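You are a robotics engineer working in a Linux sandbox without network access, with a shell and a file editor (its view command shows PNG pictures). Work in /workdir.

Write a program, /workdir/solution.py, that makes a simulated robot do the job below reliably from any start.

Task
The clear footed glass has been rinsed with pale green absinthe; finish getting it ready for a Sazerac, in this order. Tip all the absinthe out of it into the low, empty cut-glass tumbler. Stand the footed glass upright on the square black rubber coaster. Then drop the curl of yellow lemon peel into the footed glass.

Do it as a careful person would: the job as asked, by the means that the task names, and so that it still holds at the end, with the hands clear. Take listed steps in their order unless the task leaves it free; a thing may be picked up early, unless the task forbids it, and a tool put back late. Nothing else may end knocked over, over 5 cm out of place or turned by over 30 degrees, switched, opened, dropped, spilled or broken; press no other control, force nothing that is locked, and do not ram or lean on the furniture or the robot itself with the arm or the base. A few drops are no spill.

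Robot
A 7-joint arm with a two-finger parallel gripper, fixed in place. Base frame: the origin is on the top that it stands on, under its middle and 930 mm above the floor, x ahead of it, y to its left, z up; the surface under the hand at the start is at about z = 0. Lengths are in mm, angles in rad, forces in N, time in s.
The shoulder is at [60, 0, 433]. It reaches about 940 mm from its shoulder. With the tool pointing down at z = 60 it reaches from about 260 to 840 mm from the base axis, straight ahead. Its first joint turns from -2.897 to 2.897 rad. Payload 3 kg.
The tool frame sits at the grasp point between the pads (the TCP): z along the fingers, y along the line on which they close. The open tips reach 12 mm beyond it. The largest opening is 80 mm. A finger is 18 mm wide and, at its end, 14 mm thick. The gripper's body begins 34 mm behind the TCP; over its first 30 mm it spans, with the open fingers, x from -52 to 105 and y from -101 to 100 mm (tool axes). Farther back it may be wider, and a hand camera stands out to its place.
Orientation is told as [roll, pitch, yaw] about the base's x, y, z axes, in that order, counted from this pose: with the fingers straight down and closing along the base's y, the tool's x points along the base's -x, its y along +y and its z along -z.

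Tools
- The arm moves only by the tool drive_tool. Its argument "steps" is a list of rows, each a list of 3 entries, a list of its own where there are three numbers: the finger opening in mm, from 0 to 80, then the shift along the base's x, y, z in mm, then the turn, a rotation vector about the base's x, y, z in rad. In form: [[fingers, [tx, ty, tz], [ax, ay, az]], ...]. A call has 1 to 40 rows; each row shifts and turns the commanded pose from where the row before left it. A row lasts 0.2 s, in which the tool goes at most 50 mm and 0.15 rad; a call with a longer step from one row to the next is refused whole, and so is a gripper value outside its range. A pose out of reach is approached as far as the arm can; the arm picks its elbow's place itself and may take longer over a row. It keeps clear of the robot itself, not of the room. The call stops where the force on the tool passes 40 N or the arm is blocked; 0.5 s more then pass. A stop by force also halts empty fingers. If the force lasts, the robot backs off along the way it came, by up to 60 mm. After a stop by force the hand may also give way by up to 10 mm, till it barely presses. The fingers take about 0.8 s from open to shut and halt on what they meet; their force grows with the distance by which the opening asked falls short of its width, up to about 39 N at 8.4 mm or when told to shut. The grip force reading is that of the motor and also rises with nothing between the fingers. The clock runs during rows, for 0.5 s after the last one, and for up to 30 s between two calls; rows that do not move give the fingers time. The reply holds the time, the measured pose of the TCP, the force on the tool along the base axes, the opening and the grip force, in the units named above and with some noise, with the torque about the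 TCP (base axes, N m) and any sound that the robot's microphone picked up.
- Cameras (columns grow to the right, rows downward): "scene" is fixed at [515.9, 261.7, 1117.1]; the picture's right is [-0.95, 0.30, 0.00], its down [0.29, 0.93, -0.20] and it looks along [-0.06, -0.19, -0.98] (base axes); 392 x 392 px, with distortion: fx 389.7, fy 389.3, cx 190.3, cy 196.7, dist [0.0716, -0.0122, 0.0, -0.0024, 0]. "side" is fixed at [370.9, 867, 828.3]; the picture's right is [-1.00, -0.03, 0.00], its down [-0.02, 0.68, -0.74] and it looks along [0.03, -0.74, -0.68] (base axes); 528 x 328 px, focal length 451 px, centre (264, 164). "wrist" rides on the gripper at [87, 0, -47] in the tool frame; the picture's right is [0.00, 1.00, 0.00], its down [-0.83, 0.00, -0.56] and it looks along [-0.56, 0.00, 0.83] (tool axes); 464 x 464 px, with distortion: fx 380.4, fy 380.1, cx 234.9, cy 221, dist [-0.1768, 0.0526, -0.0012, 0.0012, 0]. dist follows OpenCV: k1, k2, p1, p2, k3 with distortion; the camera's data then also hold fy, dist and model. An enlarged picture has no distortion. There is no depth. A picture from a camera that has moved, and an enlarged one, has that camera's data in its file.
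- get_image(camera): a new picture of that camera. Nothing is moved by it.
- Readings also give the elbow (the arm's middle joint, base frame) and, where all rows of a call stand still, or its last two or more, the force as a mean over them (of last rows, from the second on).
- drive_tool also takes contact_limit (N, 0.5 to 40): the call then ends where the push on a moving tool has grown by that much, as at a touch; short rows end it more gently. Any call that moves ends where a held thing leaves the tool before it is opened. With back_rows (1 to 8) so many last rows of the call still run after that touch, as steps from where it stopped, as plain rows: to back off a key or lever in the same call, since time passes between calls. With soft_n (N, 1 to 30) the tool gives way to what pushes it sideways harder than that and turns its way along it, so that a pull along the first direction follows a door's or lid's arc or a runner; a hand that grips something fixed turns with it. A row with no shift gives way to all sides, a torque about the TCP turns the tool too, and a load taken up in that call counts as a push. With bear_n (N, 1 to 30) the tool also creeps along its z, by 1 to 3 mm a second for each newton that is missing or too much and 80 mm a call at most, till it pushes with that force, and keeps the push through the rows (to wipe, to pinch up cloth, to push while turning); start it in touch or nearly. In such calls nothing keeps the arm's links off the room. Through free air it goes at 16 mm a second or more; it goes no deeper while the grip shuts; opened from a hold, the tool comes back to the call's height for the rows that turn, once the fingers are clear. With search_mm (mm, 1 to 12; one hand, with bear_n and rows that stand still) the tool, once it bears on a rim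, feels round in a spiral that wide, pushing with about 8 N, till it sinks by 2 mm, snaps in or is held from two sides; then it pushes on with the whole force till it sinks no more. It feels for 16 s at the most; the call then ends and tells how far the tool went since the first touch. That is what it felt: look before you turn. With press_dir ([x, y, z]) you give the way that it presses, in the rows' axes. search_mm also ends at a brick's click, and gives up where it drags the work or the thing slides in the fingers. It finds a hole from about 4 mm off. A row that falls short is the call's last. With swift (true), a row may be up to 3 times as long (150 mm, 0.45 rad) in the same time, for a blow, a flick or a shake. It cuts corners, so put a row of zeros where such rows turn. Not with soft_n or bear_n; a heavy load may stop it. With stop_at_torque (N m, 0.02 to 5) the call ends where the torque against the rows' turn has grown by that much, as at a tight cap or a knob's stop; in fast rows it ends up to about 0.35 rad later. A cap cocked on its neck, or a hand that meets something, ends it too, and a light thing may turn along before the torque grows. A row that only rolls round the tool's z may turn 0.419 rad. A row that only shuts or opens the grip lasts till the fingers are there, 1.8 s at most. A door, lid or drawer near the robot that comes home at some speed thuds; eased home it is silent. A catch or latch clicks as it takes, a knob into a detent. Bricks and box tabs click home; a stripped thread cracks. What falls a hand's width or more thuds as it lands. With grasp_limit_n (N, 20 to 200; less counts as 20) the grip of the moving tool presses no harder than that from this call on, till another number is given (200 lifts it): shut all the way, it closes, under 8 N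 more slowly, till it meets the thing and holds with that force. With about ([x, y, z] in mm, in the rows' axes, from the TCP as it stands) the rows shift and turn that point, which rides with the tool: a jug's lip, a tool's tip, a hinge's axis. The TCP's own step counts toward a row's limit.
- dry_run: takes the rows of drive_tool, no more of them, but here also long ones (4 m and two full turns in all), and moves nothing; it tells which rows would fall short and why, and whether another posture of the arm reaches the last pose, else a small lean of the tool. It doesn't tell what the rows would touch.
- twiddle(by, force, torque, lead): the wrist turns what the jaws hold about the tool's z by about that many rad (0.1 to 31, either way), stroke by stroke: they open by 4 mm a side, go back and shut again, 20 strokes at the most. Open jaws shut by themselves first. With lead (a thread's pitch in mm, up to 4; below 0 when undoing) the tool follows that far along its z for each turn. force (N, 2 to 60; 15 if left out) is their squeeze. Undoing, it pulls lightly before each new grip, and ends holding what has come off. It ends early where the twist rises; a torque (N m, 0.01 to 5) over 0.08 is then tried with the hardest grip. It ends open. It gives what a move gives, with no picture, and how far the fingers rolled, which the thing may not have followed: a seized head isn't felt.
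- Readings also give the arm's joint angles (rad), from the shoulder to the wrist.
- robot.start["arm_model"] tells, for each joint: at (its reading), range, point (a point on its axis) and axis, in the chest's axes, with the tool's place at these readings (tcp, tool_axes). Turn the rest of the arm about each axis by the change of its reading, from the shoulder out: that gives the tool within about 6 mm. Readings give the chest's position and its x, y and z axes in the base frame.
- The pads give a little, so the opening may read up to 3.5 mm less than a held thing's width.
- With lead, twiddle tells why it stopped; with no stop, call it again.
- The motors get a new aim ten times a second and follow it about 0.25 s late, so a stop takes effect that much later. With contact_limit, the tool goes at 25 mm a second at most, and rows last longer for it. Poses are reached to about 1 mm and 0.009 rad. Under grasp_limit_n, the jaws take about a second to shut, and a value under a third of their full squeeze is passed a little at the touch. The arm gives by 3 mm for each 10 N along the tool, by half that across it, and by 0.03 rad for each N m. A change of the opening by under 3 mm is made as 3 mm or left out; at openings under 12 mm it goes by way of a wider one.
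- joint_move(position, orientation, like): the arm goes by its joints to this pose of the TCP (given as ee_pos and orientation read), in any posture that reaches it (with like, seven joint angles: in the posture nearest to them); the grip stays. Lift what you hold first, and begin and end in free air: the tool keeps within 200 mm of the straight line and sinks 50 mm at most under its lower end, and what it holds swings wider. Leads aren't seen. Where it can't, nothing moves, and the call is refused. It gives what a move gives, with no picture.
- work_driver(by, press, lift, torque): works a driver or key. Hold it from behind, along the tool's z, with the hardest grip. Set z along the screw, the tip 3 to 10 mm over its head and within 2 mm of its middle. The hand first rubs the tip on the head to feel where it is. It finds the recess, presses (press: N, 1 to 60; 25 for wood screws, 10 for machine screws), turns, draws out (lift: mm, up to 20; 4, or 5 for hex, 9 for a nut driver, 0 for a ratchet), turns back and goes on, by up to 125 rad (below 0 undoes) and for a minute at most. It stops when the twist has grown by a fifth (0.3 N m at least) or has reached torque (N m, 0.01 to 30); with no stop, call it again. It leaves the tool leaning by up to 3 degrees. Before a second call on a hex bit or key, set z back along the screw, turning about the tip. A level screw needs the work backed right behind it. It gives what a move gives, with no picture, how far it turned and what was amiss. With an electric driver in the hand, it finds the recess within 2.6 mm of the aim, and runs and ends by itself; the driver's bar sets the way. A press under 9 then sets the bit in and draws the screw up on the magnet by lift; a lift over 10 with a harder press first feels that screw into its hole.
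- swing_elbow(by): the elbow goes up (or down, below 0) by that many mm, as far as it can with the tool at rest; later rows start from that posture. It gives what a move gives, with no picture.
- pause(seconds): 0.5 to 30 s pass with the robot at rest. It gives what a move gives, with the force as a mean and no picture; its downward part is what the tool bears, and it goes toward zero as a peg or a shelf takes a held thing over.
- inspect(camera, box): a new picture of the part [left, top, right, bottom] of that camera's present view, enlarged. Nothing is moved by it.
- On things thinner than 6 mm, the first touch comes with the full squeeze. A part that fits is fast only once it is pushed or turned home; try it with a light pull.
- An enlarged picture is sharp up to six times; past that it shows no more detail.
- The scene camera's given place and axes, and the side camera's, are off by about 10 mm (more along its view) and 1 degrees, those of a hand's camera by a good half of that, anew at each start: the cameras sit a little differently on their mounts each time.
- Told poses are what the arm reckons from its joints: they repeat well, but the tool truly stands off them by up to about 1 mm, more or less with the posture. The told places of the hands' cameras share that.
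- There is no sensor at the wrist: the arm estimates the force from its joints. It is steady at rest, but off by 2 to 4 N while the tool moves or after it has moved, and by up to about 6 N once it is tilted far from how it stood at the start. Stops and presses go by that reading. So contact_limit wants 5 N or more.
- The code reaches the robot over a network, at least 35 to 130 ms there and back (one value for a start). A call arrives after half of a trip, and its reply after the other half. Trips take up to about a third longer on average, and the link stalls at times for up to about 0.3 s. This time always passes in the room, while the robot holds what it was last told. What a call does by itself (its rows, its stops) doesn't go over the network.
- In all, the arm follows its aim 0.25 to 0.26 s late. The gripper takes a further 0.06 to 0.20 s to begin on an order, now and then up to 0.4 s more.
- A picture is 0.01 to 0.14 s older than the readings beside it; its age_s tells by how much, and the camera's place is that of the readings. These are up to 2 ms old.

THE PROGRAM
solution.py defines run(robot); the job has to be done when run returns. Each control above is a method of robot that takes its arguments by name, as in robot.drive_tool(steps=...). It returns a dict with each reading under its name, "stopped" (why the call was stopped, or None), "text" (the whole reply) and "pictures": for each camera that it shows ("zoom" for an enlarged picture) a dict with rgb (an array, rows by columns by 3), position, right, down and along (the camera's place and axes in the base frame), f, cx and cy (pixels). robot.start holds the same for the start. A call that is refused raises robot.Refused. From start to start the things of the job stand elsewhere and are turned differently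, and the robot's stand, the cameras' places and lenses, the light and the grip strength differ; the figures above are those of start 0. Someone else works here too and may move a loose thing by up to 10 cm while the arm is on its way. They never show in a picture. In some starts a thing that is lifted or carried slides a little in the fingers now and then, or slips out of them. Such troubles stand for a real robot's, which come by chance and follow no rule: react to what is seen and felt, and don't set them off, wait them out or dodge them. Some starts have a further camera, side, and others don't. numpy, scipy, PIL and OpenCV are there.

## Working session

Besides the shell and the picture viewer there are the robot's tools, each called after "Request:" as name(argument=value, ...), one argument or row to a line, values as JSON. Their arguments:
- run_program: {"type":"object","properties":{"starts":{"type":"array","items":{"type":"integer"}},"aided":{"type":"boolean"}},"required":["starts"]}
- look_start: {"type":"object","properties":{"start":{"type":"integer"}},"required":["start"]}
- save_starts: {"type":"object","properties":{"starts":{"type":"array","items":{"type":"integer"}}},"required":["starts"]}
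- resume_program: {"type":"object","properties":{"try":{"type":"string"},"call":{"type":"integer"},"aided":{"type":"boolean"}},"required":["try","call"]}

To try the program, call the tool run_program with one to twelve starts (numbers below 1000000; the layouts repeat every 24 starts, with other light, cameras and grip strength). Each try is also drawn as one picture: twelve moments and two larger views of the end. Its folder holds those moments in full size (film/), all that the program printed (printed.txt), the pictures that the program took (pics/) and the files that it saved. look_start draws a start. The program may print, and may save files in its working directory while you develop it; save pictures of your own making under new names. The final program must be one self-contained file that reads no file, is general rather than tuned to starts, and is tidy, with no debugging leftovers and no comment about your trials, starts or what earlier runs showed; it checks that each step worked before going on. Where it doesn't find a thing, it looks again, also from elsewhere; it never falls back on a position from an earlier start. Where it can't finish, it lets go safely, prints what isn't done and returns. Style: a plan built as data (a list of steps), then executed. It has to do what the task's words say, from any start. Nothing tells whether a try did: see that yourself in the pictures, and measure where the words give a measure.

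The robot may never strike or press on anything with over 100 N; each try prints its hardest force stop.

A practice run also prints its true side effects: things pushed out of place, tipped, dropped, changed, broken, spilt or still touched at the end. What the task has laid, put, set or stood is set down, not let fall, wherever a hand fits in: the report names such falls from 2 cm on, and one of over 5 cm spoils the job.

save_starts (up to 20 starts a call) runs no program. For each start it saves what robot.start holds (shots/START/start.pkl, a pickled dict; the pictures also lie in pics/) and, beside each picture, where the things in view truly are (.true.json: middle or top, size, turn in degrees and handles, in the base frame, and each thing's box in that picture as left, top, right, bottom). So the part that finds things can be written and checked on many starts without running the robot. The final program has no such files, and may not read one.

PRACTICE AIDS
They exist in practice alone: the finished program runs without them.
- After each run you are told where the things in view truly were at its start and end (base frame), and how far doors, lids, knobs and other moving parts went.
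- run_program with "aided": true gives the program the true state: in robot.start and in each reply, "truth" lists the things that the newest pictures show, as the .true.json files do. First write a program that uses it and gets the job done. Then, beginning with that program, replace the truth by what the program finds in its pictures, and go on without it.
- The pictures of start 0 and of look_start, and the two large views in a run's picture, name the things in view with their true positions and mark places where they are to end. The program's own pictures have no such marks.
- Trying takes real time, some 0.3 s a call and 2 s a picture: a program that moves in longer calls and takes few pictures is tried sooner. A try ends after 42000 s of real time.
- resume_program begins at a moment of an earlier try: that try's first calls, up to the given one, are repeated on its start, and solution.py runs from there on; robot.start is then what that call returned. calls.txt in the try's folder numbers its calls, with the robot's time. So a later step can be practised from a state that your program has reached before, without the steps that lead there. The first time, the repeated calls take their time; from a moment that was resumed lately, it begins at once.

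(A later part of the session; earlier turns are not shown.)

```bash
cd /workdir; cat dev/body.py dev/job.py; cat dev/dev_solution.py dev/logged.py
```

```text
from plan import *

# ---------------------------------------------------------------- moving and looking


class Setback(Exception):
    """Something went otherwise than planned."""


def roll_pitch_yaw(pose):
    yaw = facing(pose @ POINTING_DOWN)
    rest = about(Z, -yaw) @ pose @ POINTING_DOWN
    return [float(np.arctan2(-rest[1, 2], rest[1, 1])), float(np.arctan2(-rest[2, 0], rest[0, 0])), float(np.radians(yaw))]


def rim_support(picture, field, glass):
    """How well lines in the picture follow the rim of the footed glass in each of these poses."""
    angle = np.radians(np.arange(0, 361, 4))
    ring = vector(np.cos(angle), np.sin(angle), 0) * (GLASS.inner + GLASS.outer) / 2 + GLASS.level * Z
    pixels, inside = picture.project(carried(glass, ring))
    step = np.diff(pixels[..., 0] + 1j * pixels[..., 1]) + 1e-6
    seen = ndimage.map_coordinates(field, np.moveaxis(pixels[..., 1:, ::-1] + pixels[..., :-1, ::-1], -1, 0) / 2, order=1)
    return -(np.real(seen * np.conj(step / np.abs(step)) ** 2) * inside[..., 1:]).mean(-1)


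def fit_rim(picture, guess, spans):
    """The glass's pose from a close view of its rim, or None; spans bound its shift (x, y, z) and its pitch."""
    def moved(change):
        return guess @ shift(change[..., :3] + GLASS.level * Z) @ about(Y, change[..., 3]) @ shift(-GLASS.level * Z)

    pixels_per_mm = picture.focal[0] / np.linalg.norm(carried(guess, [GLASS.level * Z]) - picture.told_place)
    field = line_field(picture.rgb.astype(np.float32), np.ones_like(picture.free, bool), 0.8 * pixels_per_mm)
    changes = options(*(np.linspace(-span, span, 2 * int(np.ceil(span / step)) + 1) for span, step in zip(spans, (2, 2, 2, 4))))
    support = np.concatenate([rim_support(picture, field, moved(part)) for part in np.array_split(changes, 1 + len(changes) // 4000)])
    free = np.array(spans) > 0
    fits = [optimize.minimize(lambda x: -rim_support(picture, field, moved(x * free)), start, method="Nelder-Mead",
                              options=dict(initial_simplex=start + np.eye(5, 4, -1), xatol=0.05, fatol=1e-3))
            for start in changes[np.argsort(-support)[:3]]]
    best = min(fits, key=lambda fit: fit.fun)
    print("RIM", best.x * free, round(-best.fun, 2))
    return moved(best.x * free) if best.fun < -0.4 else None


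class Hand:
    """Drives the tool and remembers the way back to free air."""

    def __init__(self, robot, planner):
        self.robot, self.planner, self.reading = robot, planner, robot.start
        self.opening, self.trail = 80.0, []

    @property
    def pose(self):
        axes = Rot.from_euler("xyz", self.reading["orientation"]).as_rotvec()
        return shift(self.reading["ee_pos"]) @ turn(axes) @ POINTING_DOWN

    @property
    def joints(self):
        return np.array(self.reading["joint angles"])

    def grip(self, opening):
        self.opening = opening
        self.reading = self.robot.drive_tool(steps=[[opening, [0, 0, 0], [0, 0, 0]]], grasp_limit_n=30)

    def wait(self, seconds):
        self.reading = self.robot.pause(seconds=seconds)

    def run(self, path, speed, turn_rate, **limits):
        """Follows a path of poses; returns why the tool was stopped, or None."""
        fine = [self.pose]
        for goal in path:
            seconds = max(np.linalg.norm(place_of(goal - fine[-1])) / speed, np.linalg.norm(turn_between(fine[-1], goal)) / turn_rate)
            fine.extend(line(fine[-1], goal, int(np.ceil(seconds / 0.2))) if seconds > 1e-3 else [])
        for first in range(1, len(fine), 40):
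            poses = np.array([self.pose] + fine[first:first + 40])
            rows = zip(np.diff(place_of(poses), axis=0), turn_between(poses[:-1], poses[1:]))
            self.reading = self.robot.drive_tool(steps=[[self.opening, a.tolist(), b.tolist()] for a, b in rows], **limits)
            misses = np.linalg.norm(place_of(poses - self.pose), axis=1) + 100 * np.linalg.norm(turn_between(poses, self.pose), axis=1)
            stopped = self.reading["stopped"] or ("it fell short" if misses[-1] > 8 else None)
            self.trail.extend(poses[:np.argmin(misses) if stopped else -1])
            if stopped:
                return stopped
        return None

    def move(self, path, speed=110, turn_rate=0.5, **limits):
        stopped = self.run(path, speed, turn_rate, **limits)
        if stopped:
            raise Setback(f"the hand was stopped ({stopped})")

    def feel(self, path):
        """Moves slowly, and stops at a touch."""
        self.move(path, 25, contact_limit=10)

    def retrace(self):
        path, self.trail = self.trail[::-1], []
        self.move(path[2::3] + path[-1:], 70)
        self.trail = []

    def travel(self, goal, touching=()):
        """Goes through free air to another posture, in short hops that keep to a clear path."""
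        for _ in range(3):
            for corners in self.planner.transits(self.joints, goal, finger_spheres(self.reading["grip_width"]), touching)[:1]:
                try:
                    for a, b in zip(corners, corners[1:]):
                        for joints in np.linspace(a, b, int(np.abs(b - a).max() / 0.8) + 2)[1:]:
                            self.hop(joints)
                    return
                except self.robot.Refused as refusal:
                    print("REFUSED", refusal)
        raise Setback("there is no clear way for the arm")

    def hop(self, joints):
        pose = self.planner.arm.pose(joints)
        self.reading = self.robot.joint_move(position=place_of(pose).tolist(), orientation=roll_pitch_yaw(pose), like=joints.tolist())
        if self.reading["stopped"]:
            raise Setback(f"the arm was stopped ({self.reading['stopped']})")


class Eyes:
    """Takes pictures in which the robot's own body is marked as hiding the view."""

    def __init__(self, robot, hand):
        self.robot, self.hand = robot, hand
        self.mounts = {"scene": np.zeros(6), "wrist": np.zeros(6)}
        self.first_pose = hand.pose

    def masked(self, picture):
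        arm, joints = self.hand.planner.arm, self.hand.joints
        centres, radii = arm.spheres(joints, finger_spheres(self.hand.reading["grip_width"]))
        upper_arm = np.linspace(SHOULDER, arm.elbow(joints), 5)
        return picture.hide(np.r_[centres, upper_arm], np.r_[radii, [75] * 5])

    def model(self, camera):
        """The camera as it stands now, with no new picture."""
        picture = Picture(self.robot.start["pictures"][camera], self.mounts[camera])
        if camera == "wrist":
            change = self.hand.pose @ np.linalg.inv(self.first_pose)
            picture.told_place, picture.told_axes = carried(change, [picture.told_place])[0], change[:3, :3] @ picture.told_axes
        return picture

    def whole(self, camera):
        return self.masked(Picture(self.robot.get_image(camera=camera)["pictures"][camera], self.mounts[camera]))

    def part(self, camera, box):
        return self.robot.inspect(camera=camera, box=[float(edge) for edge in box])["pictures"]["zoom"]

    def zoom(self, camera, point, half):
        """An enlarged picture of what lies within `half` mm of a point."""
        model = self.model(camera)
        size = np.array(model.rgb.shape[1::-1])
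        reach = size / size.min() * min(half * model.focal[0] / np.linalg.norm(point - model.told_place), size.min() / 2)
        middle = np.clip(model.project(point)[0], reach, size - reach)
        return self.masked(Picture(self.part(camera, np.r_[middle - reach, middle + reach]), self.mounts[camera]))

    def mosaic(self, camera, count):
        """The camera's whole view, enlarged piece by piece."""
        whole = self.whole(camera)
        size = np.tile(whole.rgb.shape[1::-1], 2)
        boxes = [np.clip(np.r_[cell, cell + 1] * size / count + [-3, -3, 3, 3], 0, size) for cell in options(range(count), range(count))]
        return self.masked(join_tiles([self.part(camera, box) for box in boxes], whole))
from body import *

# ---------------------------------------------------------------- the job

JOB_THINGS = (GLASS, TUMBLER, COASTER, PEEL)
TRIES = 5


class Job:
    def __init__(self, robot):
        self.room = Room()
        self.places = self.room.places
        self.planner = Planner(Arm(robot.start), self.room)
        self.hand = Hand(robot, self.planner)
        self.eyes = Eyes(robot, self.hand)
        self.views, self.lost = [], set()
        self.grip = None  # the tool as seen from the glass, while the glass is held
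        self.emptied = False
        self.across = 0.0

    # -------- finding things

    def spot(self, picture, thing, centre, half):
        """The places near a centre where the picture shows the thing and where it can stand."""
        others = [xy for other, xy in self.places.items() if min(other.top, thing.top) > 50 and other is not thing]
        return [xy for xy in sightings(picture, thing, centre, half)
                if stand_distance(np.r_[xy, 80]) > -10 and np.linalg.norm(xy - SHOULDER[:2]) < 950
                and all(np.linalg.norm(xy - other) > 60 for other in others)]

    def look_at(self, xy):
        """Brings the hand's camera over a place, from another side than the last time."""
        side = (-1) ** len(self.views)
        joints = np.array([np.radians(bearing(xy)), -0.2, 0, 2.2, 0, 1.4, 0])
        self.hand.travel(self.planner.arm.solve(joints, look_pose(xy, -70 * side, 45 * side), 30)[0])
        self.views.append(self.eyes.whole("wrist"))

    def survey(self):
        close_ups = {}
        for _ in range(2):
            if not all(thing in self.places for thing in JOB_THINGS):
                overview = self.eyes.mosaic("scene", 4)
                middle = overview.on_level(overview.centre, 0)[:2]
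                for thing in (GLASS, MIXER, TUMBLER, COASTER, PEEL):
                    if thing not in self.places:
                        self.places.update({thing: xy for xy in self.spot(overview, thing, middle, 620)[:1]})
                self.views.append(overview)
                for thing in sorted(self.places.keys() - close_ups.keys(), key=lambda t: bearing(self.places[t])):
                    self.look_at(self.places[thing])
                    close_ups[thing] = self.eyes.zoom("wrist", np.r_[self.places[thing], thing.level], 130)
        while len(self.views) < 6:
            self.look_at(middle)
        calibrate(self.views, middle)
        for thing in (MIXER,) + JOB_THINGS:
            if not (thing in close_ups and self.measure(close_ups[thing], thing, self.places[thing], 60)) and thing is not MIXER:
                self.search(thing)
        self.room.map_clutter(self.views + [self.eyes.whole("scene")])

    def measure(self, picture, thing, centre, half):
        found = self.spot(picture, thing, centre, half)
        if found:
            self.places[thing] = found[0]
            self.lost.discard(thing)
            if thing is PEEL:
                self.across = curl_direction(picture, found[0])
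        return bool(found)

    def guesses(self, thing):
        """Where to look for a thing: where it was, where the scene camera shows its like, then all over the counter."""
        if thing in self.places:
            yield self.places[thing]
        for _ in range(2):
            overview = self.eyes.mosaic("scene", 4)
            middle = overview.on_level(overview.centre, 0)[:2]
            yield from self.spot(overview, thing, middle, 620)[:3]
            yield middle
        for swing, radius in options((0, 30, -30, 60, -60), (330, 620)):
            yield carried(upright(SHOULDER, 0, bearing(middle) + swing), [radius * X])[0, :2]

    def search(self, thing):
        for xy in self.guesses(thing):
            self.look_at(xy)
            if self.measure(self.eyes.zoom("wrist", np.r_[xy, thing.level], 170), thing, xy, 170):
                return
        raise Setback(f"the {thing.name} can't be found")

    def expect(self, thing, camera, slack):
        """Looks at a thing once more and refines its place; it's a setback if it has gone elsewhere."""
        before = self.places[thing]
        if not self.measure(self.eyes.zoom(camera, np.r_[before, thing.level], 150), thing, before, 110):
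            self.lost.add(thing)
            raise Setback(f"the {thing.name} isn't where it was")
        if np.linalg.norm(self.places[thing] - before) > slack:
            raise Setback(f"the {thing.name} has been moved")

    def find_lost(self):
        for thing in list(self.lost):
            self.search(thing)

    def route(self, stages, joints=None):
        routes = self.planner.routes(stages, joints)
        if not routes:
            raise Setback("the arm has no room for it")
        print("ROUTE", routes[0])
        return routes[0][:2]

    def stages_in_hand(self, grip):
        return [pour_stage(grip, self.places[TUMBLER])] * (not self.emptied) + [place_stage(grip, self.places[COASTER])]

    # -------- the glass

    def take_glass(self):
        if self.grip is not None or GLASS not in self.places:
            return
        posture, way = self.route([pick_stage(self.places[GLASS])] + self.stages_in_hand(GLASS_GRIP))
        self.hand.grip(80)
        self.hand.travel(posture)
        direction = bearing(self.places[GLASS]) + way[0]
        self.expect(GLASS, "wrist", 10)
        glass = upright(self.places[GLASS], 0, direction)
        self.hand.feel(pick_legs(glass @ GLASS_GRIP)[1].path)
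        seen = fit_rim(self.eyes.whole("wrist"), glass, (10, 10, 4, 0))
        if seen is None:
            raise Setback("the footed glass isn't before the hand")
        legs = pick_legs(upright(place_of(seen), 0, direction) @ GLASS_GRIP)
        self.hand.feel(chain(legs[1].path[-1:], legs[2].path))
        self.hand.grip(0)
        self.grip = GLASS_GRIP
        self.check_grip()
        self.hand.move(legs[3].path, 60)
        self.hand.trail = []
        self.check_grip()

    def check_grip(self):
        glass = fit_rim(self.eyes.whole("wrist"), self.hand.pose @ np.linalg.inv(GLASS_GRIP), (16, 2, 24, 20))
        if glass is None:
            print("glass lost")
            raise KeyError
        self.grip = np.linalg.inv(glass) @ self.hand.pose

    def carry_to_tumbler(self):
        stages = self.stages_in_hand(self.grip)
        _, way = self.route(stages, self.hand.joints)
        self.legs = stages[0].legs(self.hand.pose, way)
        self.hand.move(self.legs[0].path)
        self.hand.trail = []

    def tip_glass(self):
        for a, b in ((0, 2), (2, 5), (5, 14)):
            self.check_grip()
            self.hand.move(self.legs[1].path[a:b], 50, 0.25)
        self.hand.wait(3)
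        self.eyes.whole("wrist")
        self.hand.retrace()
        self.check_grip()
        self.emptied = True

    def carry_to_coaster(self):
        stages = self.stages_in_hand(self.grip)
        _, way = self.route(stages, self.hand.joints)
        self.legs = stages[0].legs(self.hand.pose, way)
        self.hand.move(self.legs[0].path)
        self.hand.trail = []

    def set_glass_down(self):
        self.check_grip(), self.eyes.zoom("scene", np.r_[self.places[COASTER], 0], 130)
        down = self.legs[1].path[-1]
        self.hand.feel([raised(down, 25)])
        self.check_grip()
        self.hand.run([raised(down, -8)], 10, 0.5, contact_limit=6)
        self.hand.grip(80)
        self.grip = None
        del self.places[GLASS]
        self.places[EMPTY_GLASS] = self.places[COASTER]
        self.hand.feel(self.legs[2].path)
        self.eyes.whole("wrist")
        self.hand.move(self.legs[3].path)
        self.hand.trail = []
        self.look_at(self.places[COASTER])
        self.expect(EMPTY_GLASS, "wrist", 10)

    # -------- the peel

    def take_peel(self):
        posture, way = self.route([pinch_stage(self.places[PEEL], self.across)])
        self.hand.grip(PEEL_OPENING)
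        self.hand.travel(posture)
        for leg in (1, 2):
            self.expect(PEEL, "wrist", 8)
            legs = pinch_legs(pinch_pose(self.places[PEEL], way))
            self.hand.feel(legs[leg].path)
        self.hand.grip(PEEL_GRIP)
        self.hand.retrace()
        self.eyes.whole("wrist")

    def drop_peel(self):
        posture, way = self.route([drop_stage(self.places[EMPTY_GLASS])])
        self.hand.travel(posture, (PEEL,))
        self.expect(EMPTY_GLASS, "wrist", 10)
        self.hand.feel(drop_legs(leaning(self.places[EMPTY_GLASS], DROP_HEIGHT, *way))[1].path)
        self.eyes.whole("wrist")
        self.hand.grip(40)
        self.hand.retrace()
        self.eyes.whole("wrist")
        self.look_at(self.places[EMPTY_GLASS])
        self.eyes.zoom("wrist", np.r_[self.places[EMPTY_GLASS], 60], 100)


PLAN = [
    ("find the things", [Job.survey]),
    ("tip the absinthe into the tumbler", [Job.take_glass, Job.carry_to_tumbler, Job.tip_glass]),
    ("stand the glass on the coaster", [Job.take_glass, Job.carry_to_coaster, Job.set_glass_down]),
    ("drop the peel into the glass", [Job.take_peel, Job.drop_peel]),
]


def run(robot):
    job = Job(robot)
    for what, actions in PLAN:
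        for _ in range(TRIES):
            try:
                job.find_lost()
                for action in actions:
                    action(job)
                break
            except Setback as setback:
                print(f"{what}: {setback}")
                job.hand.retrace()
        else:
            print("Not done:", what)
            return
import sys; sys.path.insert(0,'/workdir/dev')
import job, logged
def run(robot): logged.logged(job,robot)
"""Development wrapper: runs job.run and logs every call, with the truth where the run is aided."""
import sys, pickle, time, traceback, re, os
import numpy as np
NAMES={'footed glass':'G','cut-glass tumbler':'T','rubber coaster':'C','lemon peel':'P','mixing glass':'M'}
class Spy:
    def __init__(s,robot): s.r=robot; s.start=robot.start; s.Refused=robot.Refused; s.calls=[]; s.known={}; s.job=None; s.note(robot.start,'start',{})
    def __getattr__(s,name):
        def call(**k):
            r=getattr(s.r,name)(**k); s.note(r,name,k); return r
        return call
    def note(s,r,name,k):
        who=[f.name for f in traceback.extract_stack() if f.filename.endswith(('job.py','solution.py')) and f.name not in('run','<lambda>')]
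        pics={c:p for c,p in r.get('pictures',{}).items()}
        s.calls.append(dict(name=name,args=k,who=who,**{**r,'pictures':pics}))
        tr=''
        for t in r.get('truth',[]):
            n=NAMES.get(t['name'])
            if n:
                v=np.r_[t['centre'],t.get('tilt',0)]
                if n not in s.known or np.abs(v-s.known[n]).max()>1.5: tr+=f" {n}={v.round().astype(int).tolist()}"; s.known[n]=v
        if 'ee_pos' in r and name not in('get_image','inspect') or tr:
            print(len(s.calls)-1,name,'/'.join(who[-2:]),r.get('time'),np.round(r.get('ee_pos',[])).tolist(),r.get('grip_width'),r.get('finger_force'),r.get('contact_force'),r.get('stopped') or '',tr,flush=True)
def logged(module,robot):
    np.set_printoptions(precision=2,suppress=True,linewidth=170)
    out=sys.stdout; sys.stdout=open('log.txt','w'); spy=Spy(robot); t=time.process_time(); jobs=[]
    init=module.Job.__init__
    def keep(self,r): init(self,r); jobs.append(self)
    module.Job.__init__=keep
    try: module.run(spy)
    except Exception: traceback.print_exc(file=sys.stdout); print(traceback.format_exc()[-400:],file=out)
    finally:
        j=jobs[0]; print('cpu',time.process_time()-t,{k.name:v for k,v in j.places.items()}); sys.stdout.flush()
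        pickle.dump(dict(calls=spy.calls,mounts=j.eyes.mounts,heights=getattr(j.room,'heights',None),grid=j.room.grid and (j.room.grid.corner,j.room.grid.cell)),open('d.pkl','wb'))
        sys.stdout=out
        for l in open('log.txt'):
            if re.match(r'[a-zN]',l) and not l.startswith('cpu'): print(l.strip()[:150])
```

```bash
cd /workdir; ls runs; ls runs/011* | head -30; cat dev/show.py dev/grips.py dev/tplan.py dev/data.py dev/room.py dev/mont.py; nproc; free -g
```

```text
003_start0
004_start12
005_start12
006_start0
006_start11
006_start2
006_start4
007_start25
007_start27
007_start29
007_start30
007_start31
007_start32
007_start33
007_start34
007_start36
007_start37
008_start1
008_start25
008_start49
008_start73
009_start105
009_start129
009_start33
009_start57
009_start81
010_start14
011_start0
011_start1
011_start3
011_start4
011_start5
011_start6
011_start7
011_start8
runs/011_start0:
calls.txt
d.pkl
film
film.png
log.txt
pics
printed.txt
solution.py

runs/011_start1:
calls.txt
d.pkl
film
film.png
log.txt
pics
printed.txt
solution.py

runs/011_start3:
calls.txt
d.pkl
film
film.png
log.txt
pics
printed.txt
solution.py

"""python3 dev/show.py run from to [size] [gamma]: montage of the pictures of those calls"""
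import sys,pickle,cv2,numpy as np,glob
D=pickle.load(open(glob.glob(f'/workdir/runs/{sys.argv[1]}')[0]+'/d.pkl','rb')); a,b=int(sys.argv[2]),int(sys.argv[3]); n=int(sys.argv[4]) if len(sys.argv)>4 else 300; g=float(sys.argv[5]) if len(sys.argv)>5 else .75
ims=[]
for i,c in enumerate(D['calls']):
    if a<=i<=b:
        for k,p in c['pictures'].items():
            im=cv2.resize((255*(p['rgb']/255)**g).astype(np.uint8),(n,n),interpolation=cv2.INTER_AREA); cv2.putText(im,f"{i} {c['args'].get('camera')} {c['who'][0][:14]}",(3,14),0,.45,(0,255,255)); ims.append(im)
w=min(len(ims),1500//n)
while len(ims)%w: ims.append(ims[0]*0)
cv2.imwrite('/workdir/pics/m.png',np.vstack([np.hstack(ims[i:i+w]) for i in range(0,len(ims),w)])[...,::-1])
"""python3 dev/grips.py runglob: true glass pose in the tool frame at each in-hand moment, moves of things, RIM fits"""
import sys; sys.path.insert(0,'/workdir/dev')
from plan import *; import pickle,glob,re
for f in sorted(glob.glob('/workdir/runs/'+sys.argv[1]),key=lambda f:int(f.split('start')[1])):
    D=pickle.load(open(f+'/d.pkl','rb')); out=[]; was=None; held=False; pl={}
    for i,c in enumerate(D['calls']):
        T={t['name']:t for t in c.get('truth',[])}
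        for k in('cut-glass tumbler','rubber coaster','mixing glass','footed glass','lemon peel'):
            if k in T:
                p=np.array(T[k]['centre'])
                if k in pl and np.linalg.norm(p-pl[k])>8 and np.linalg.norm(p-np.array(c.get('ee_pos',p+500)))>40 and abs(p[2]-pl[k][2])<5: out.append(f"\n   MOVED {k} at {i} {c['who']} {pl[k]}->{p} tcp {c.get('ee_pos')}\n")
                pl[k]=p
        if c['name'] not in('drive_tool','pause') or 'footed glass' not in T: continue
        tool=shift(c['ee_pos'])@turn(Rot.from_euler('xyz',c['orientation']).as_rotvec())@POINTING_DOWN; G=T['footed glass']
        g=tool@np.linalg.inv(GLASS_GRIP); d=carried(np.linalg.inv(g),[G['centre']])[0]-[0,0,58]
        if np.linalg.norm(d)<30: out.append(f"{c['who'][0][:3]}({d[0]:.0f},{d[1]:.0f},{d[2]:.0f},t{G['tilt']-np.degrees(np.arccos(min(g[2,2],1))):.0f},w{c['grip_width']:.1f})")
    print(f.split('start')[1],*out)
import sys; sys.path.insert(0,'/workdir/dev')
from room import room,pickle
from plan import *; import time,os
np.set_printoptions(precision=2,suppress=True,linewidth=170)
MIX={0:(387,484),3:(448,207),5:(157,-568),6:(610,63),11:(538,1),12:(387,320),18:(537,431)}
def fake(s):
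    T,M,o,a=room(s); R=Room()
    for th,k in((GLASS,'footed glass'),(TUMBLER,'cut-glass tumbler'),(COASTER,'rubber coaster'),(PEEL,'lemon peel')): R.places[th]=np.array(T[k]['centre'][:2])
    g=Grid(np.mean(list(R.places.values()),0),700,8); P=g.points(0)[...,:2]; Q=(P-o)@M.T
    H=np.where((Q[...,0]>-300)&(Q[...,0]<820)&(Q[...,1]>-325)&(Q[...,1]<380),0,300.)
    H[(Q[...,0]>-300)&(Q[...,0]<820)]=0
    H[(Q[...,0]>620)&(Q[...,1]>150)]=300; H[(Q[...,0]<-140)&(Q[...,1]>200)]=300
    H[(Q[...,0]>400)&(Q[...,0]<515)&(Q[...,1]>190)&(H==0)]=30
    m=T['mixing glass']['centre'] if 'mixing glass' in T else MIX.get(s)
    if m is not None: R.places[MIXER]=np.array(m[:2],float)
    H[stand_distance(g.points(80))<30]=0
    R.set_heights(g,H); return R,T
if __name__=='__main__':
  for s in map(int,sys.argv[1:] or range(24)):
    R,T=fake(s); A=Arm(pickle.load(open(f'/workdir/shots/{s}/start.pkl','rb'))); P=Planner(A,R); t=time.time(); pl=R.places
    r=P.routes([pick_stage(pl[GLASS]),pour_stage(GLASS_GRIP,pl[TUMBLER]),place_stage(GLASS_GRIP,pl[COASTER])]); t1=time.time()-t
    tr=P.transits(A.rest,r[0][0],finger_spheres(80),()) if r else []; t2=time.time()-t
    del pl[GLASS]; pl[EMPTY_GLASS]=pl[COASTER]
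    c=np.array(T['lemon peel']['corners']); a=(c[1]-c[2]+c[0]-c[3])[:2]; a=np.degrees(np.arctan2(a[1],a[0]))
    p=P.routes([pinch_stage(pl[PEEL],a)]); d=P.routes([drop_stage(pl[EMPTY_GLASS])])
    print(s,*[(len(x),x[0][1].round().tolist(),round(float(x[0][2]),1)) if x else None for x in (r,p,d)],len(tr),p[0][0] if p else '',round(t1,1),round(t2-t1,1),round(time.time()-t-t2,1),flush=True)
import sys; sys.path.insert(0,'/workdir/dev')
import glob,pickle,numpy as np,os,re
np.set_printoptions(precision=1,suppress=True,linewidth=170)
def sets(pat='00[67]'): return sorted(glob.glob(f'/workdir/runs/{pat}_start*/d.pkl'),key=lambda f:int(re.search(r'start(\d+)',f).group(1)))
def load(f,V,cal=True):
    D=pickle.load(open(f,'rb')); s=int(re.search(r'start(\d+)',f).group(1))
    T={t['name']:t for p in D['pics'] for t in p['truth']}
    mw,ms=np.zeros(6),np.zeros(6)
    sc=V.join_tiles([p for p in D['pics'] if p['tag']=='tile'],V.Picture(D['start']['pictures']['scene'],ms))
    W=[V.Picture(p,mw) for p in D['pics'] if p['cam']=='wrist' and p['tag']=='wide']
    SW=[V.Picture(p,ms) for p in D['pics'] if p['cam']=='scene' and p['tag']=='wide']
    Z=[(p['tag'],V.Picture(p,mw)) for p in D['pics'] if p['cam']=='wrist' and p['tag']!='wide']
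    c=f.replace('d.pkl','mount.npy')
    if cal and os.path.exists(c): mw[:],ms[:]=np.load(c)
    return dict(s=s,D=D,T=T,sc=sc,W=W,SW=SW,Z=Z,mw=mw,ms=ms,c=c)
import sys; sys.path.insert(0,'/workdir/dev')
from hx import *; import json,glob
def truth(s):
    T={}
    for f in glob.glob(f'/workdir/shots/{s}/pics/*.true.json'):
        for t in json.load(open(f))['things']:
            T.setdefault(t['name'],dict(t,boxes={}))
            if 'box' in t: T[t['name']]['boxes'][f.split('_')[-1].split('.')[0]]=t['box']
    return T
def room(s):
    T=truth(s); c=np.array(T['lemon peel']['corners']); d=c[0]-c[2]; a=np.arctan2(d[1],d[0])-np.arctan2(39,-5)
    a=np.round(a/(np.pi/4))*np.pi/4
    M=np.array([[np.cos(a),np.sin(a)],[-np.sin(a),np.cos(a)]]); o=np.array(T['lemon peel']['centre'][:2])
    return T,M,o,a
if __name__=='__main__':
    al={}
    for s in range(24):
        T,M,o,a=room(s); f=lambda p:np.round(M@(np.array(p[:2])-o)).astype(int)
        print(s,'yaw',int(np.degrees(-a))%360,'base',f([0,0]),*[(k[:6],f(T[k]['centre']).tolist(),'scene' in T[k]['boxes']) for k in('footed glass','cut-glass tumbler','rubber coaster','lemon peel','mixing glass') if k in T])
        for k,t in T.items(): al.setdefault(k,[]).append((f(t['centre']),t.get('size'),t.get('foot_top_z')))
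    for k,v in al.items():
        P=np.array([x[0] for x in v]); print(k,len(v),P.min(0),P.max(0),v[0][1:],)
import sys,cv2,numpy as np
def mont(files,out,cols=4,size=None,gamma=1.0):
    ims=[cv2.imread(f) for f in files]
    if size: ims=[cv2.resize(i,(size,int(size*i.shape[0]/i.shape[1])),interpolation=cv2.INTER_AREA) for i in ims]
    h=max(i.shape[0] for i in ims); w=max(i.shape[1] for i in ims)
    rows=(len(ims)+cols-1)//cols
    M=np.zeros((rows*h,cols*w,3),np.uint8)
    for k,i in enumerate(ims): M[k//cols*h:k//cols*h+i.shape[0],k%cols*w:k%cols*w+i.shape[1]]=i
    M=(255*(M/255.)**gamma).astype(np.uint8)
    cv2.imwrite(out,M)
if __name__=='__main__':
    mont(sys.argv[5:],sys.argv[1],int(sys.argv[2]),int(sys.argv[3]) or None,float(sys.argv[4]))
2
               total        used        free      shared  buff/cache   available
Mem:               3           0           3           0           0           3
Swap:              0           0           0
```

View /workdir/start0/pics/000_scene.png

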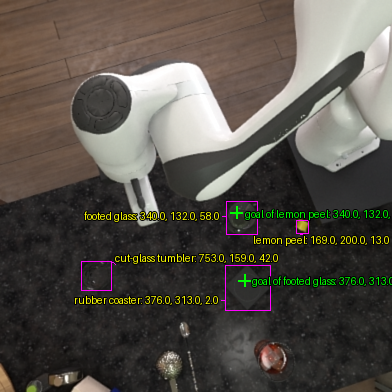

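```bash
cd /workdir; cat runs/011_start5/log.txt | cut -c1-190 | tail -60; python3 dev/show.py 011_start5 38 200 300
```

```text
39 joint_move survey/look_at 31.3 [302.0, -415.0, 506.0] 79.9 0.1 [-1.8, 0.5, 0.8]  
40 joint_move survey/look_at 32.9 [417.0, -468.0, 527.0] 79.9 0.1 [-0.8, 1.7, 0.0]  
41 joint_move survey/look_at 34.2 [410.0, -445.0, 381.0] 79.9 0.1 [-0.6, 0.0, 0.5]  
ROUTE (array([-0.06,  0.87, -0.7 ,  2.27, -2.58,  1.17,  0.36]), array([-10.]), np.float64(11.564788143013123))
45 drive_tool take_glass 44.6 [410.0, -445.0, 382.0] 79.9 0.0 [-0.6, 0.1, 0.5]  
46 joint_move take_glass 47.0 [318.0, -438.0, 264.0] 79.9 0.0 [0.1, 0.6, 1.0]  
47 joint_move take_glass 48.7 [279.0, -478.0, 234.0] 79.9 0.1 [0.6, 1.2, 1.7]  
48 joint_move take_glass 50.5 [327.0, -516.0, 233.0] 79.9 0.1 [-0.9, 0.3, 0.4]  
49 joint_move take_glass 52.2 [411.0, -498.0, 185.0] 79.9 0.1 [-0.1, -0.4, 0.2]  
51 drive_tool take_glass 57.7 [420.0, -523.0, 77.0] 79.9 0.0 [0.0, 0.6, 1.8]  
RIM [-0.04  0.25  0.81 -0.  ] 0.88
53 drive_tool take_glass 61.0 [442.0, -572.0, 76.0] 79.9 0.1 [-0.9, 1.1, -0.2]  
54 drive_tool take_glass 62.4 [443.0, -572.0, 75.0] 68.4 27.7 [-0.5, 0.8, 0.4]  
RIM [ 1.06 -0.39 -0.21 -0.84] 0.74
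56 drive_tool take_glass 66.5 [443.0, -572.0, 250.0] 68.4 27.5 [0.7, 0.5, -3.2]   G=[445, -577, 233, 0]
RIM [ 0.99 -0.55  0.22 -1.11] 0.8
ROUTE (array([-0.14,  0.82, -0.78,  2.07, -2.7 ,  0.97,  0.32]), array([-100.,   -1.]), np.float64(6.121613910353006))
58 drive_tool carry_to_tumbler 72.9 [163.0, -376.0, 251.0] 68.4 27.7 [0.3, -0.7, -1.1]   G=[158, -375, 234, 2]
RIM [ 1.16 -0.74  0.87  0.24] 0.65
60 drive_tool tip_glass 75.8 [162.0, -374.0, 165.0] 68.4 27.1 [-0.6, -0.5, 0.2]   G=[158, -377, 148, 12]
RIM [ 1.34 -0.08  0.5  -1.13] 0.67
62 drive_tool tip_glass 79.4 [156.0, -353.0, 134.0] 68.4 27.2 [0.8, 0.8, -1.2]   G=[155, -365, 120, 46]
RIM [ 1.35 -0.36  0.09  0.29] 0.73
64 drive_tool tip_glass 85.8 [137.0, -297.0, 162.0] 68.4 27.6 [-0.2, -0.3, -0.2]   G=[138, -314, 167, 115]
65 pause tip_glass 89.4 [137.0, -297.0, 161.0] 68.4 26.9 [0.1, -0.2, -0.3]  
67 drive_tool tip_glass 97.0 [163.0, -376.0, 251.0] 68.4 27.4 [0.8, -0.2, -1.8]   G=[158, -375, 234, 2]
RIM [ 0.35 -1.14  1.86  1.54] 0.62
ROUTE (array([-0.22,  0.72, -0.67,  2.15, -0.56,  1.63, -0.55]), array([72.]), np.float64(2.1462220349004415))
69 drive_tool carry_to_coaster 103.8 [276.0, -445.0, 249.0] 68.4 27.0 [-0.6, -0.1, -0.4]   G=[275, -451, 232, 2]
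RIM [ 1.53 -0.15  0.17 -1.31] 0.67
72 drive_tool set_glass_down 110.7 [277.0, -445.0, 102.0] 68.4 27.0 [0.9, -0.1, 0.9]   G=[275, -451, 85, 2]
RIM [ 1.13 -0.51 -0.36 -0.8 ] 0.61
74 drive_tool set_glass_down 114.5 [276.0, -445.0, 79.0] 68.4 27.0 [0.5, 0.4, 0.5] stopped in row 15: the force on the tool changed by as much as was asked; the commanded pose now lies on th
75 drive_tool set_glass_down 115.4 [276.0, -444.0, 79.0] 79.9 0.0 [0.1, -0.1, 1.6]  
76 drive_tool set_glass_down 118.3 [291.0, -392.0, 78.0] 79.9 0.0 [0.1, -0.9, 1.4]  
78 drive_tool set_glass_down 120.2 [290.0, -391.0, 188.0] 79.9 0.0 [0.0, -0.3, 0.8]  
79 joint_move set_glass_down/look_at 121.8 [274.0, -373.0, 198.0] 79.9 0.0 [0.0, -0.4, 0.3]  
80 joint_move set_glass_down/look_at 124.3 [259.0, -418.0, 314.0] 79.9 0.0 [0.0, -0.2, 0.0]  
81 joint_move set_glass_down/look_at 125.6 [236.0, -422.0, 368.0] 79.9 0.1 [-0.7, 0.1, 0.1]  
ROUTE (array([-1.14,  0.9 ,  0.01,  1.41, -0.02,  0.84, -0.96]), array([351.13,   0.  ]), np.float64(1.3910278291137086))
84 drive_tool take_peel 128.1 [236.0, -423.0, 368.0] 51.8 0.1 [-0.7, -0.1, 0.3]  
85 joint_move take_peel 129.7 [279.0, -493.0, 341.0] 51.8 0.1 [-1.6, 2.3, 0.6]  
86 joint_move take_peel 131.2 [355.0, -611.0, 235.0] 51.8 0.2 [-1.3, 1.0, 0.7]  
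87 joint_move take_peel 132.3 [374.0, -655.0, 165.0] 51.8 0.0 [-1.3, 0.6, -0.1]  
89 drive_tool take_peel 137.2 [376.0, -656.0, 64.0] 51.8 0.0 [-1.4, 0.5, 1.4]  
91 drive_tool take_peel 139.8 [378.0, -656.0, 15.0] 51.8 0.1 [-1.3, -0.3, 1.3]  
92 drive_tool take_peel 142.4 [378.0, -656.0, 14.0] 10.4 0.7 [-1.3, -0.3, 1.3]   P=[373, -655, 16, 0]
93 drive_tool take_peel 147.1 [374.0, -655.0, 165.0] 10.4 0.1 [-1.5, -0.9, 0.5]   P=[369, -654, 166, 0]
ROUTE (array([ 0.17,  0.64, -1.27,  2.34,  0.9 ,  0.82, -2.26]), array([30.,  0.]), np.float64(3.813045380937774))
95 joint_move drop_peel 149.1 [360.0, -591.0, 157.0] 10.4 0.4 [-1.1, -1.2, -0.7]   P=[355, -591, 159, 0]
96 joint_move drop_peel 150.9 [317.0, -507.0, 214.0] 10.4 0.4 [-1.4, -0.8, -0.4]   P=[312, -509, 216, 0]
97 joint_move drop_peel 152.2 [274.0, -450.0, 239.0] 10.4 0.7 [0.2, -1.2, 0.2]   P=[270, -452, 240, 0]
99 drive_tool drop_peel 157.0 [274.0, -450.0, 138.0] 10.4 0.8 [-0.6, 0.6, 1.1]   P=[270, -452, 140, 0]
101 drive_tool drop_peel 158.2 [274.0, -450.0, 138.0] 40.3 0.0 [-0.6, 0.7, 1.2]   P=[269, -440, 58, 0]
102 drive_tool drop_peel 161.6 [275.0, -449.0, 239.0] 40.3 0.0 [-0.9, 0.4, -0.6]  
104 joint_move drop_peel/look_at 163.8 [279.0, -415.0, 219.0] 40.3 0.1 [-1.2, -1.5, -1.0]  
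105 joint_move drop_peel/look_at 165.5 [298.0, -409.0, 254.0] 40.3 0.1 [-0.4, -0.2, -0.8]  
106 joint_move drop_peel/look_at 167.2 [303.0, -416.0, 323.0] 40.3 0.1 [-0.9, 0.8, -0.1]  
107 joint_move drop_peel/look_at 168.9 [279.0, -402.0, 368.0] 40.3 0.0 [0.1, 0.7, -0.2]  
cpu 23.905388022 {'mixing glass': array([ 157.97, -566.31]), 'tumbler': array([ 124.73, -280.88]), 'coaster': array([ 274.22, -449.22]), 'lemon peel': array([ 377.98, -656.24]), 'emptied gla
```

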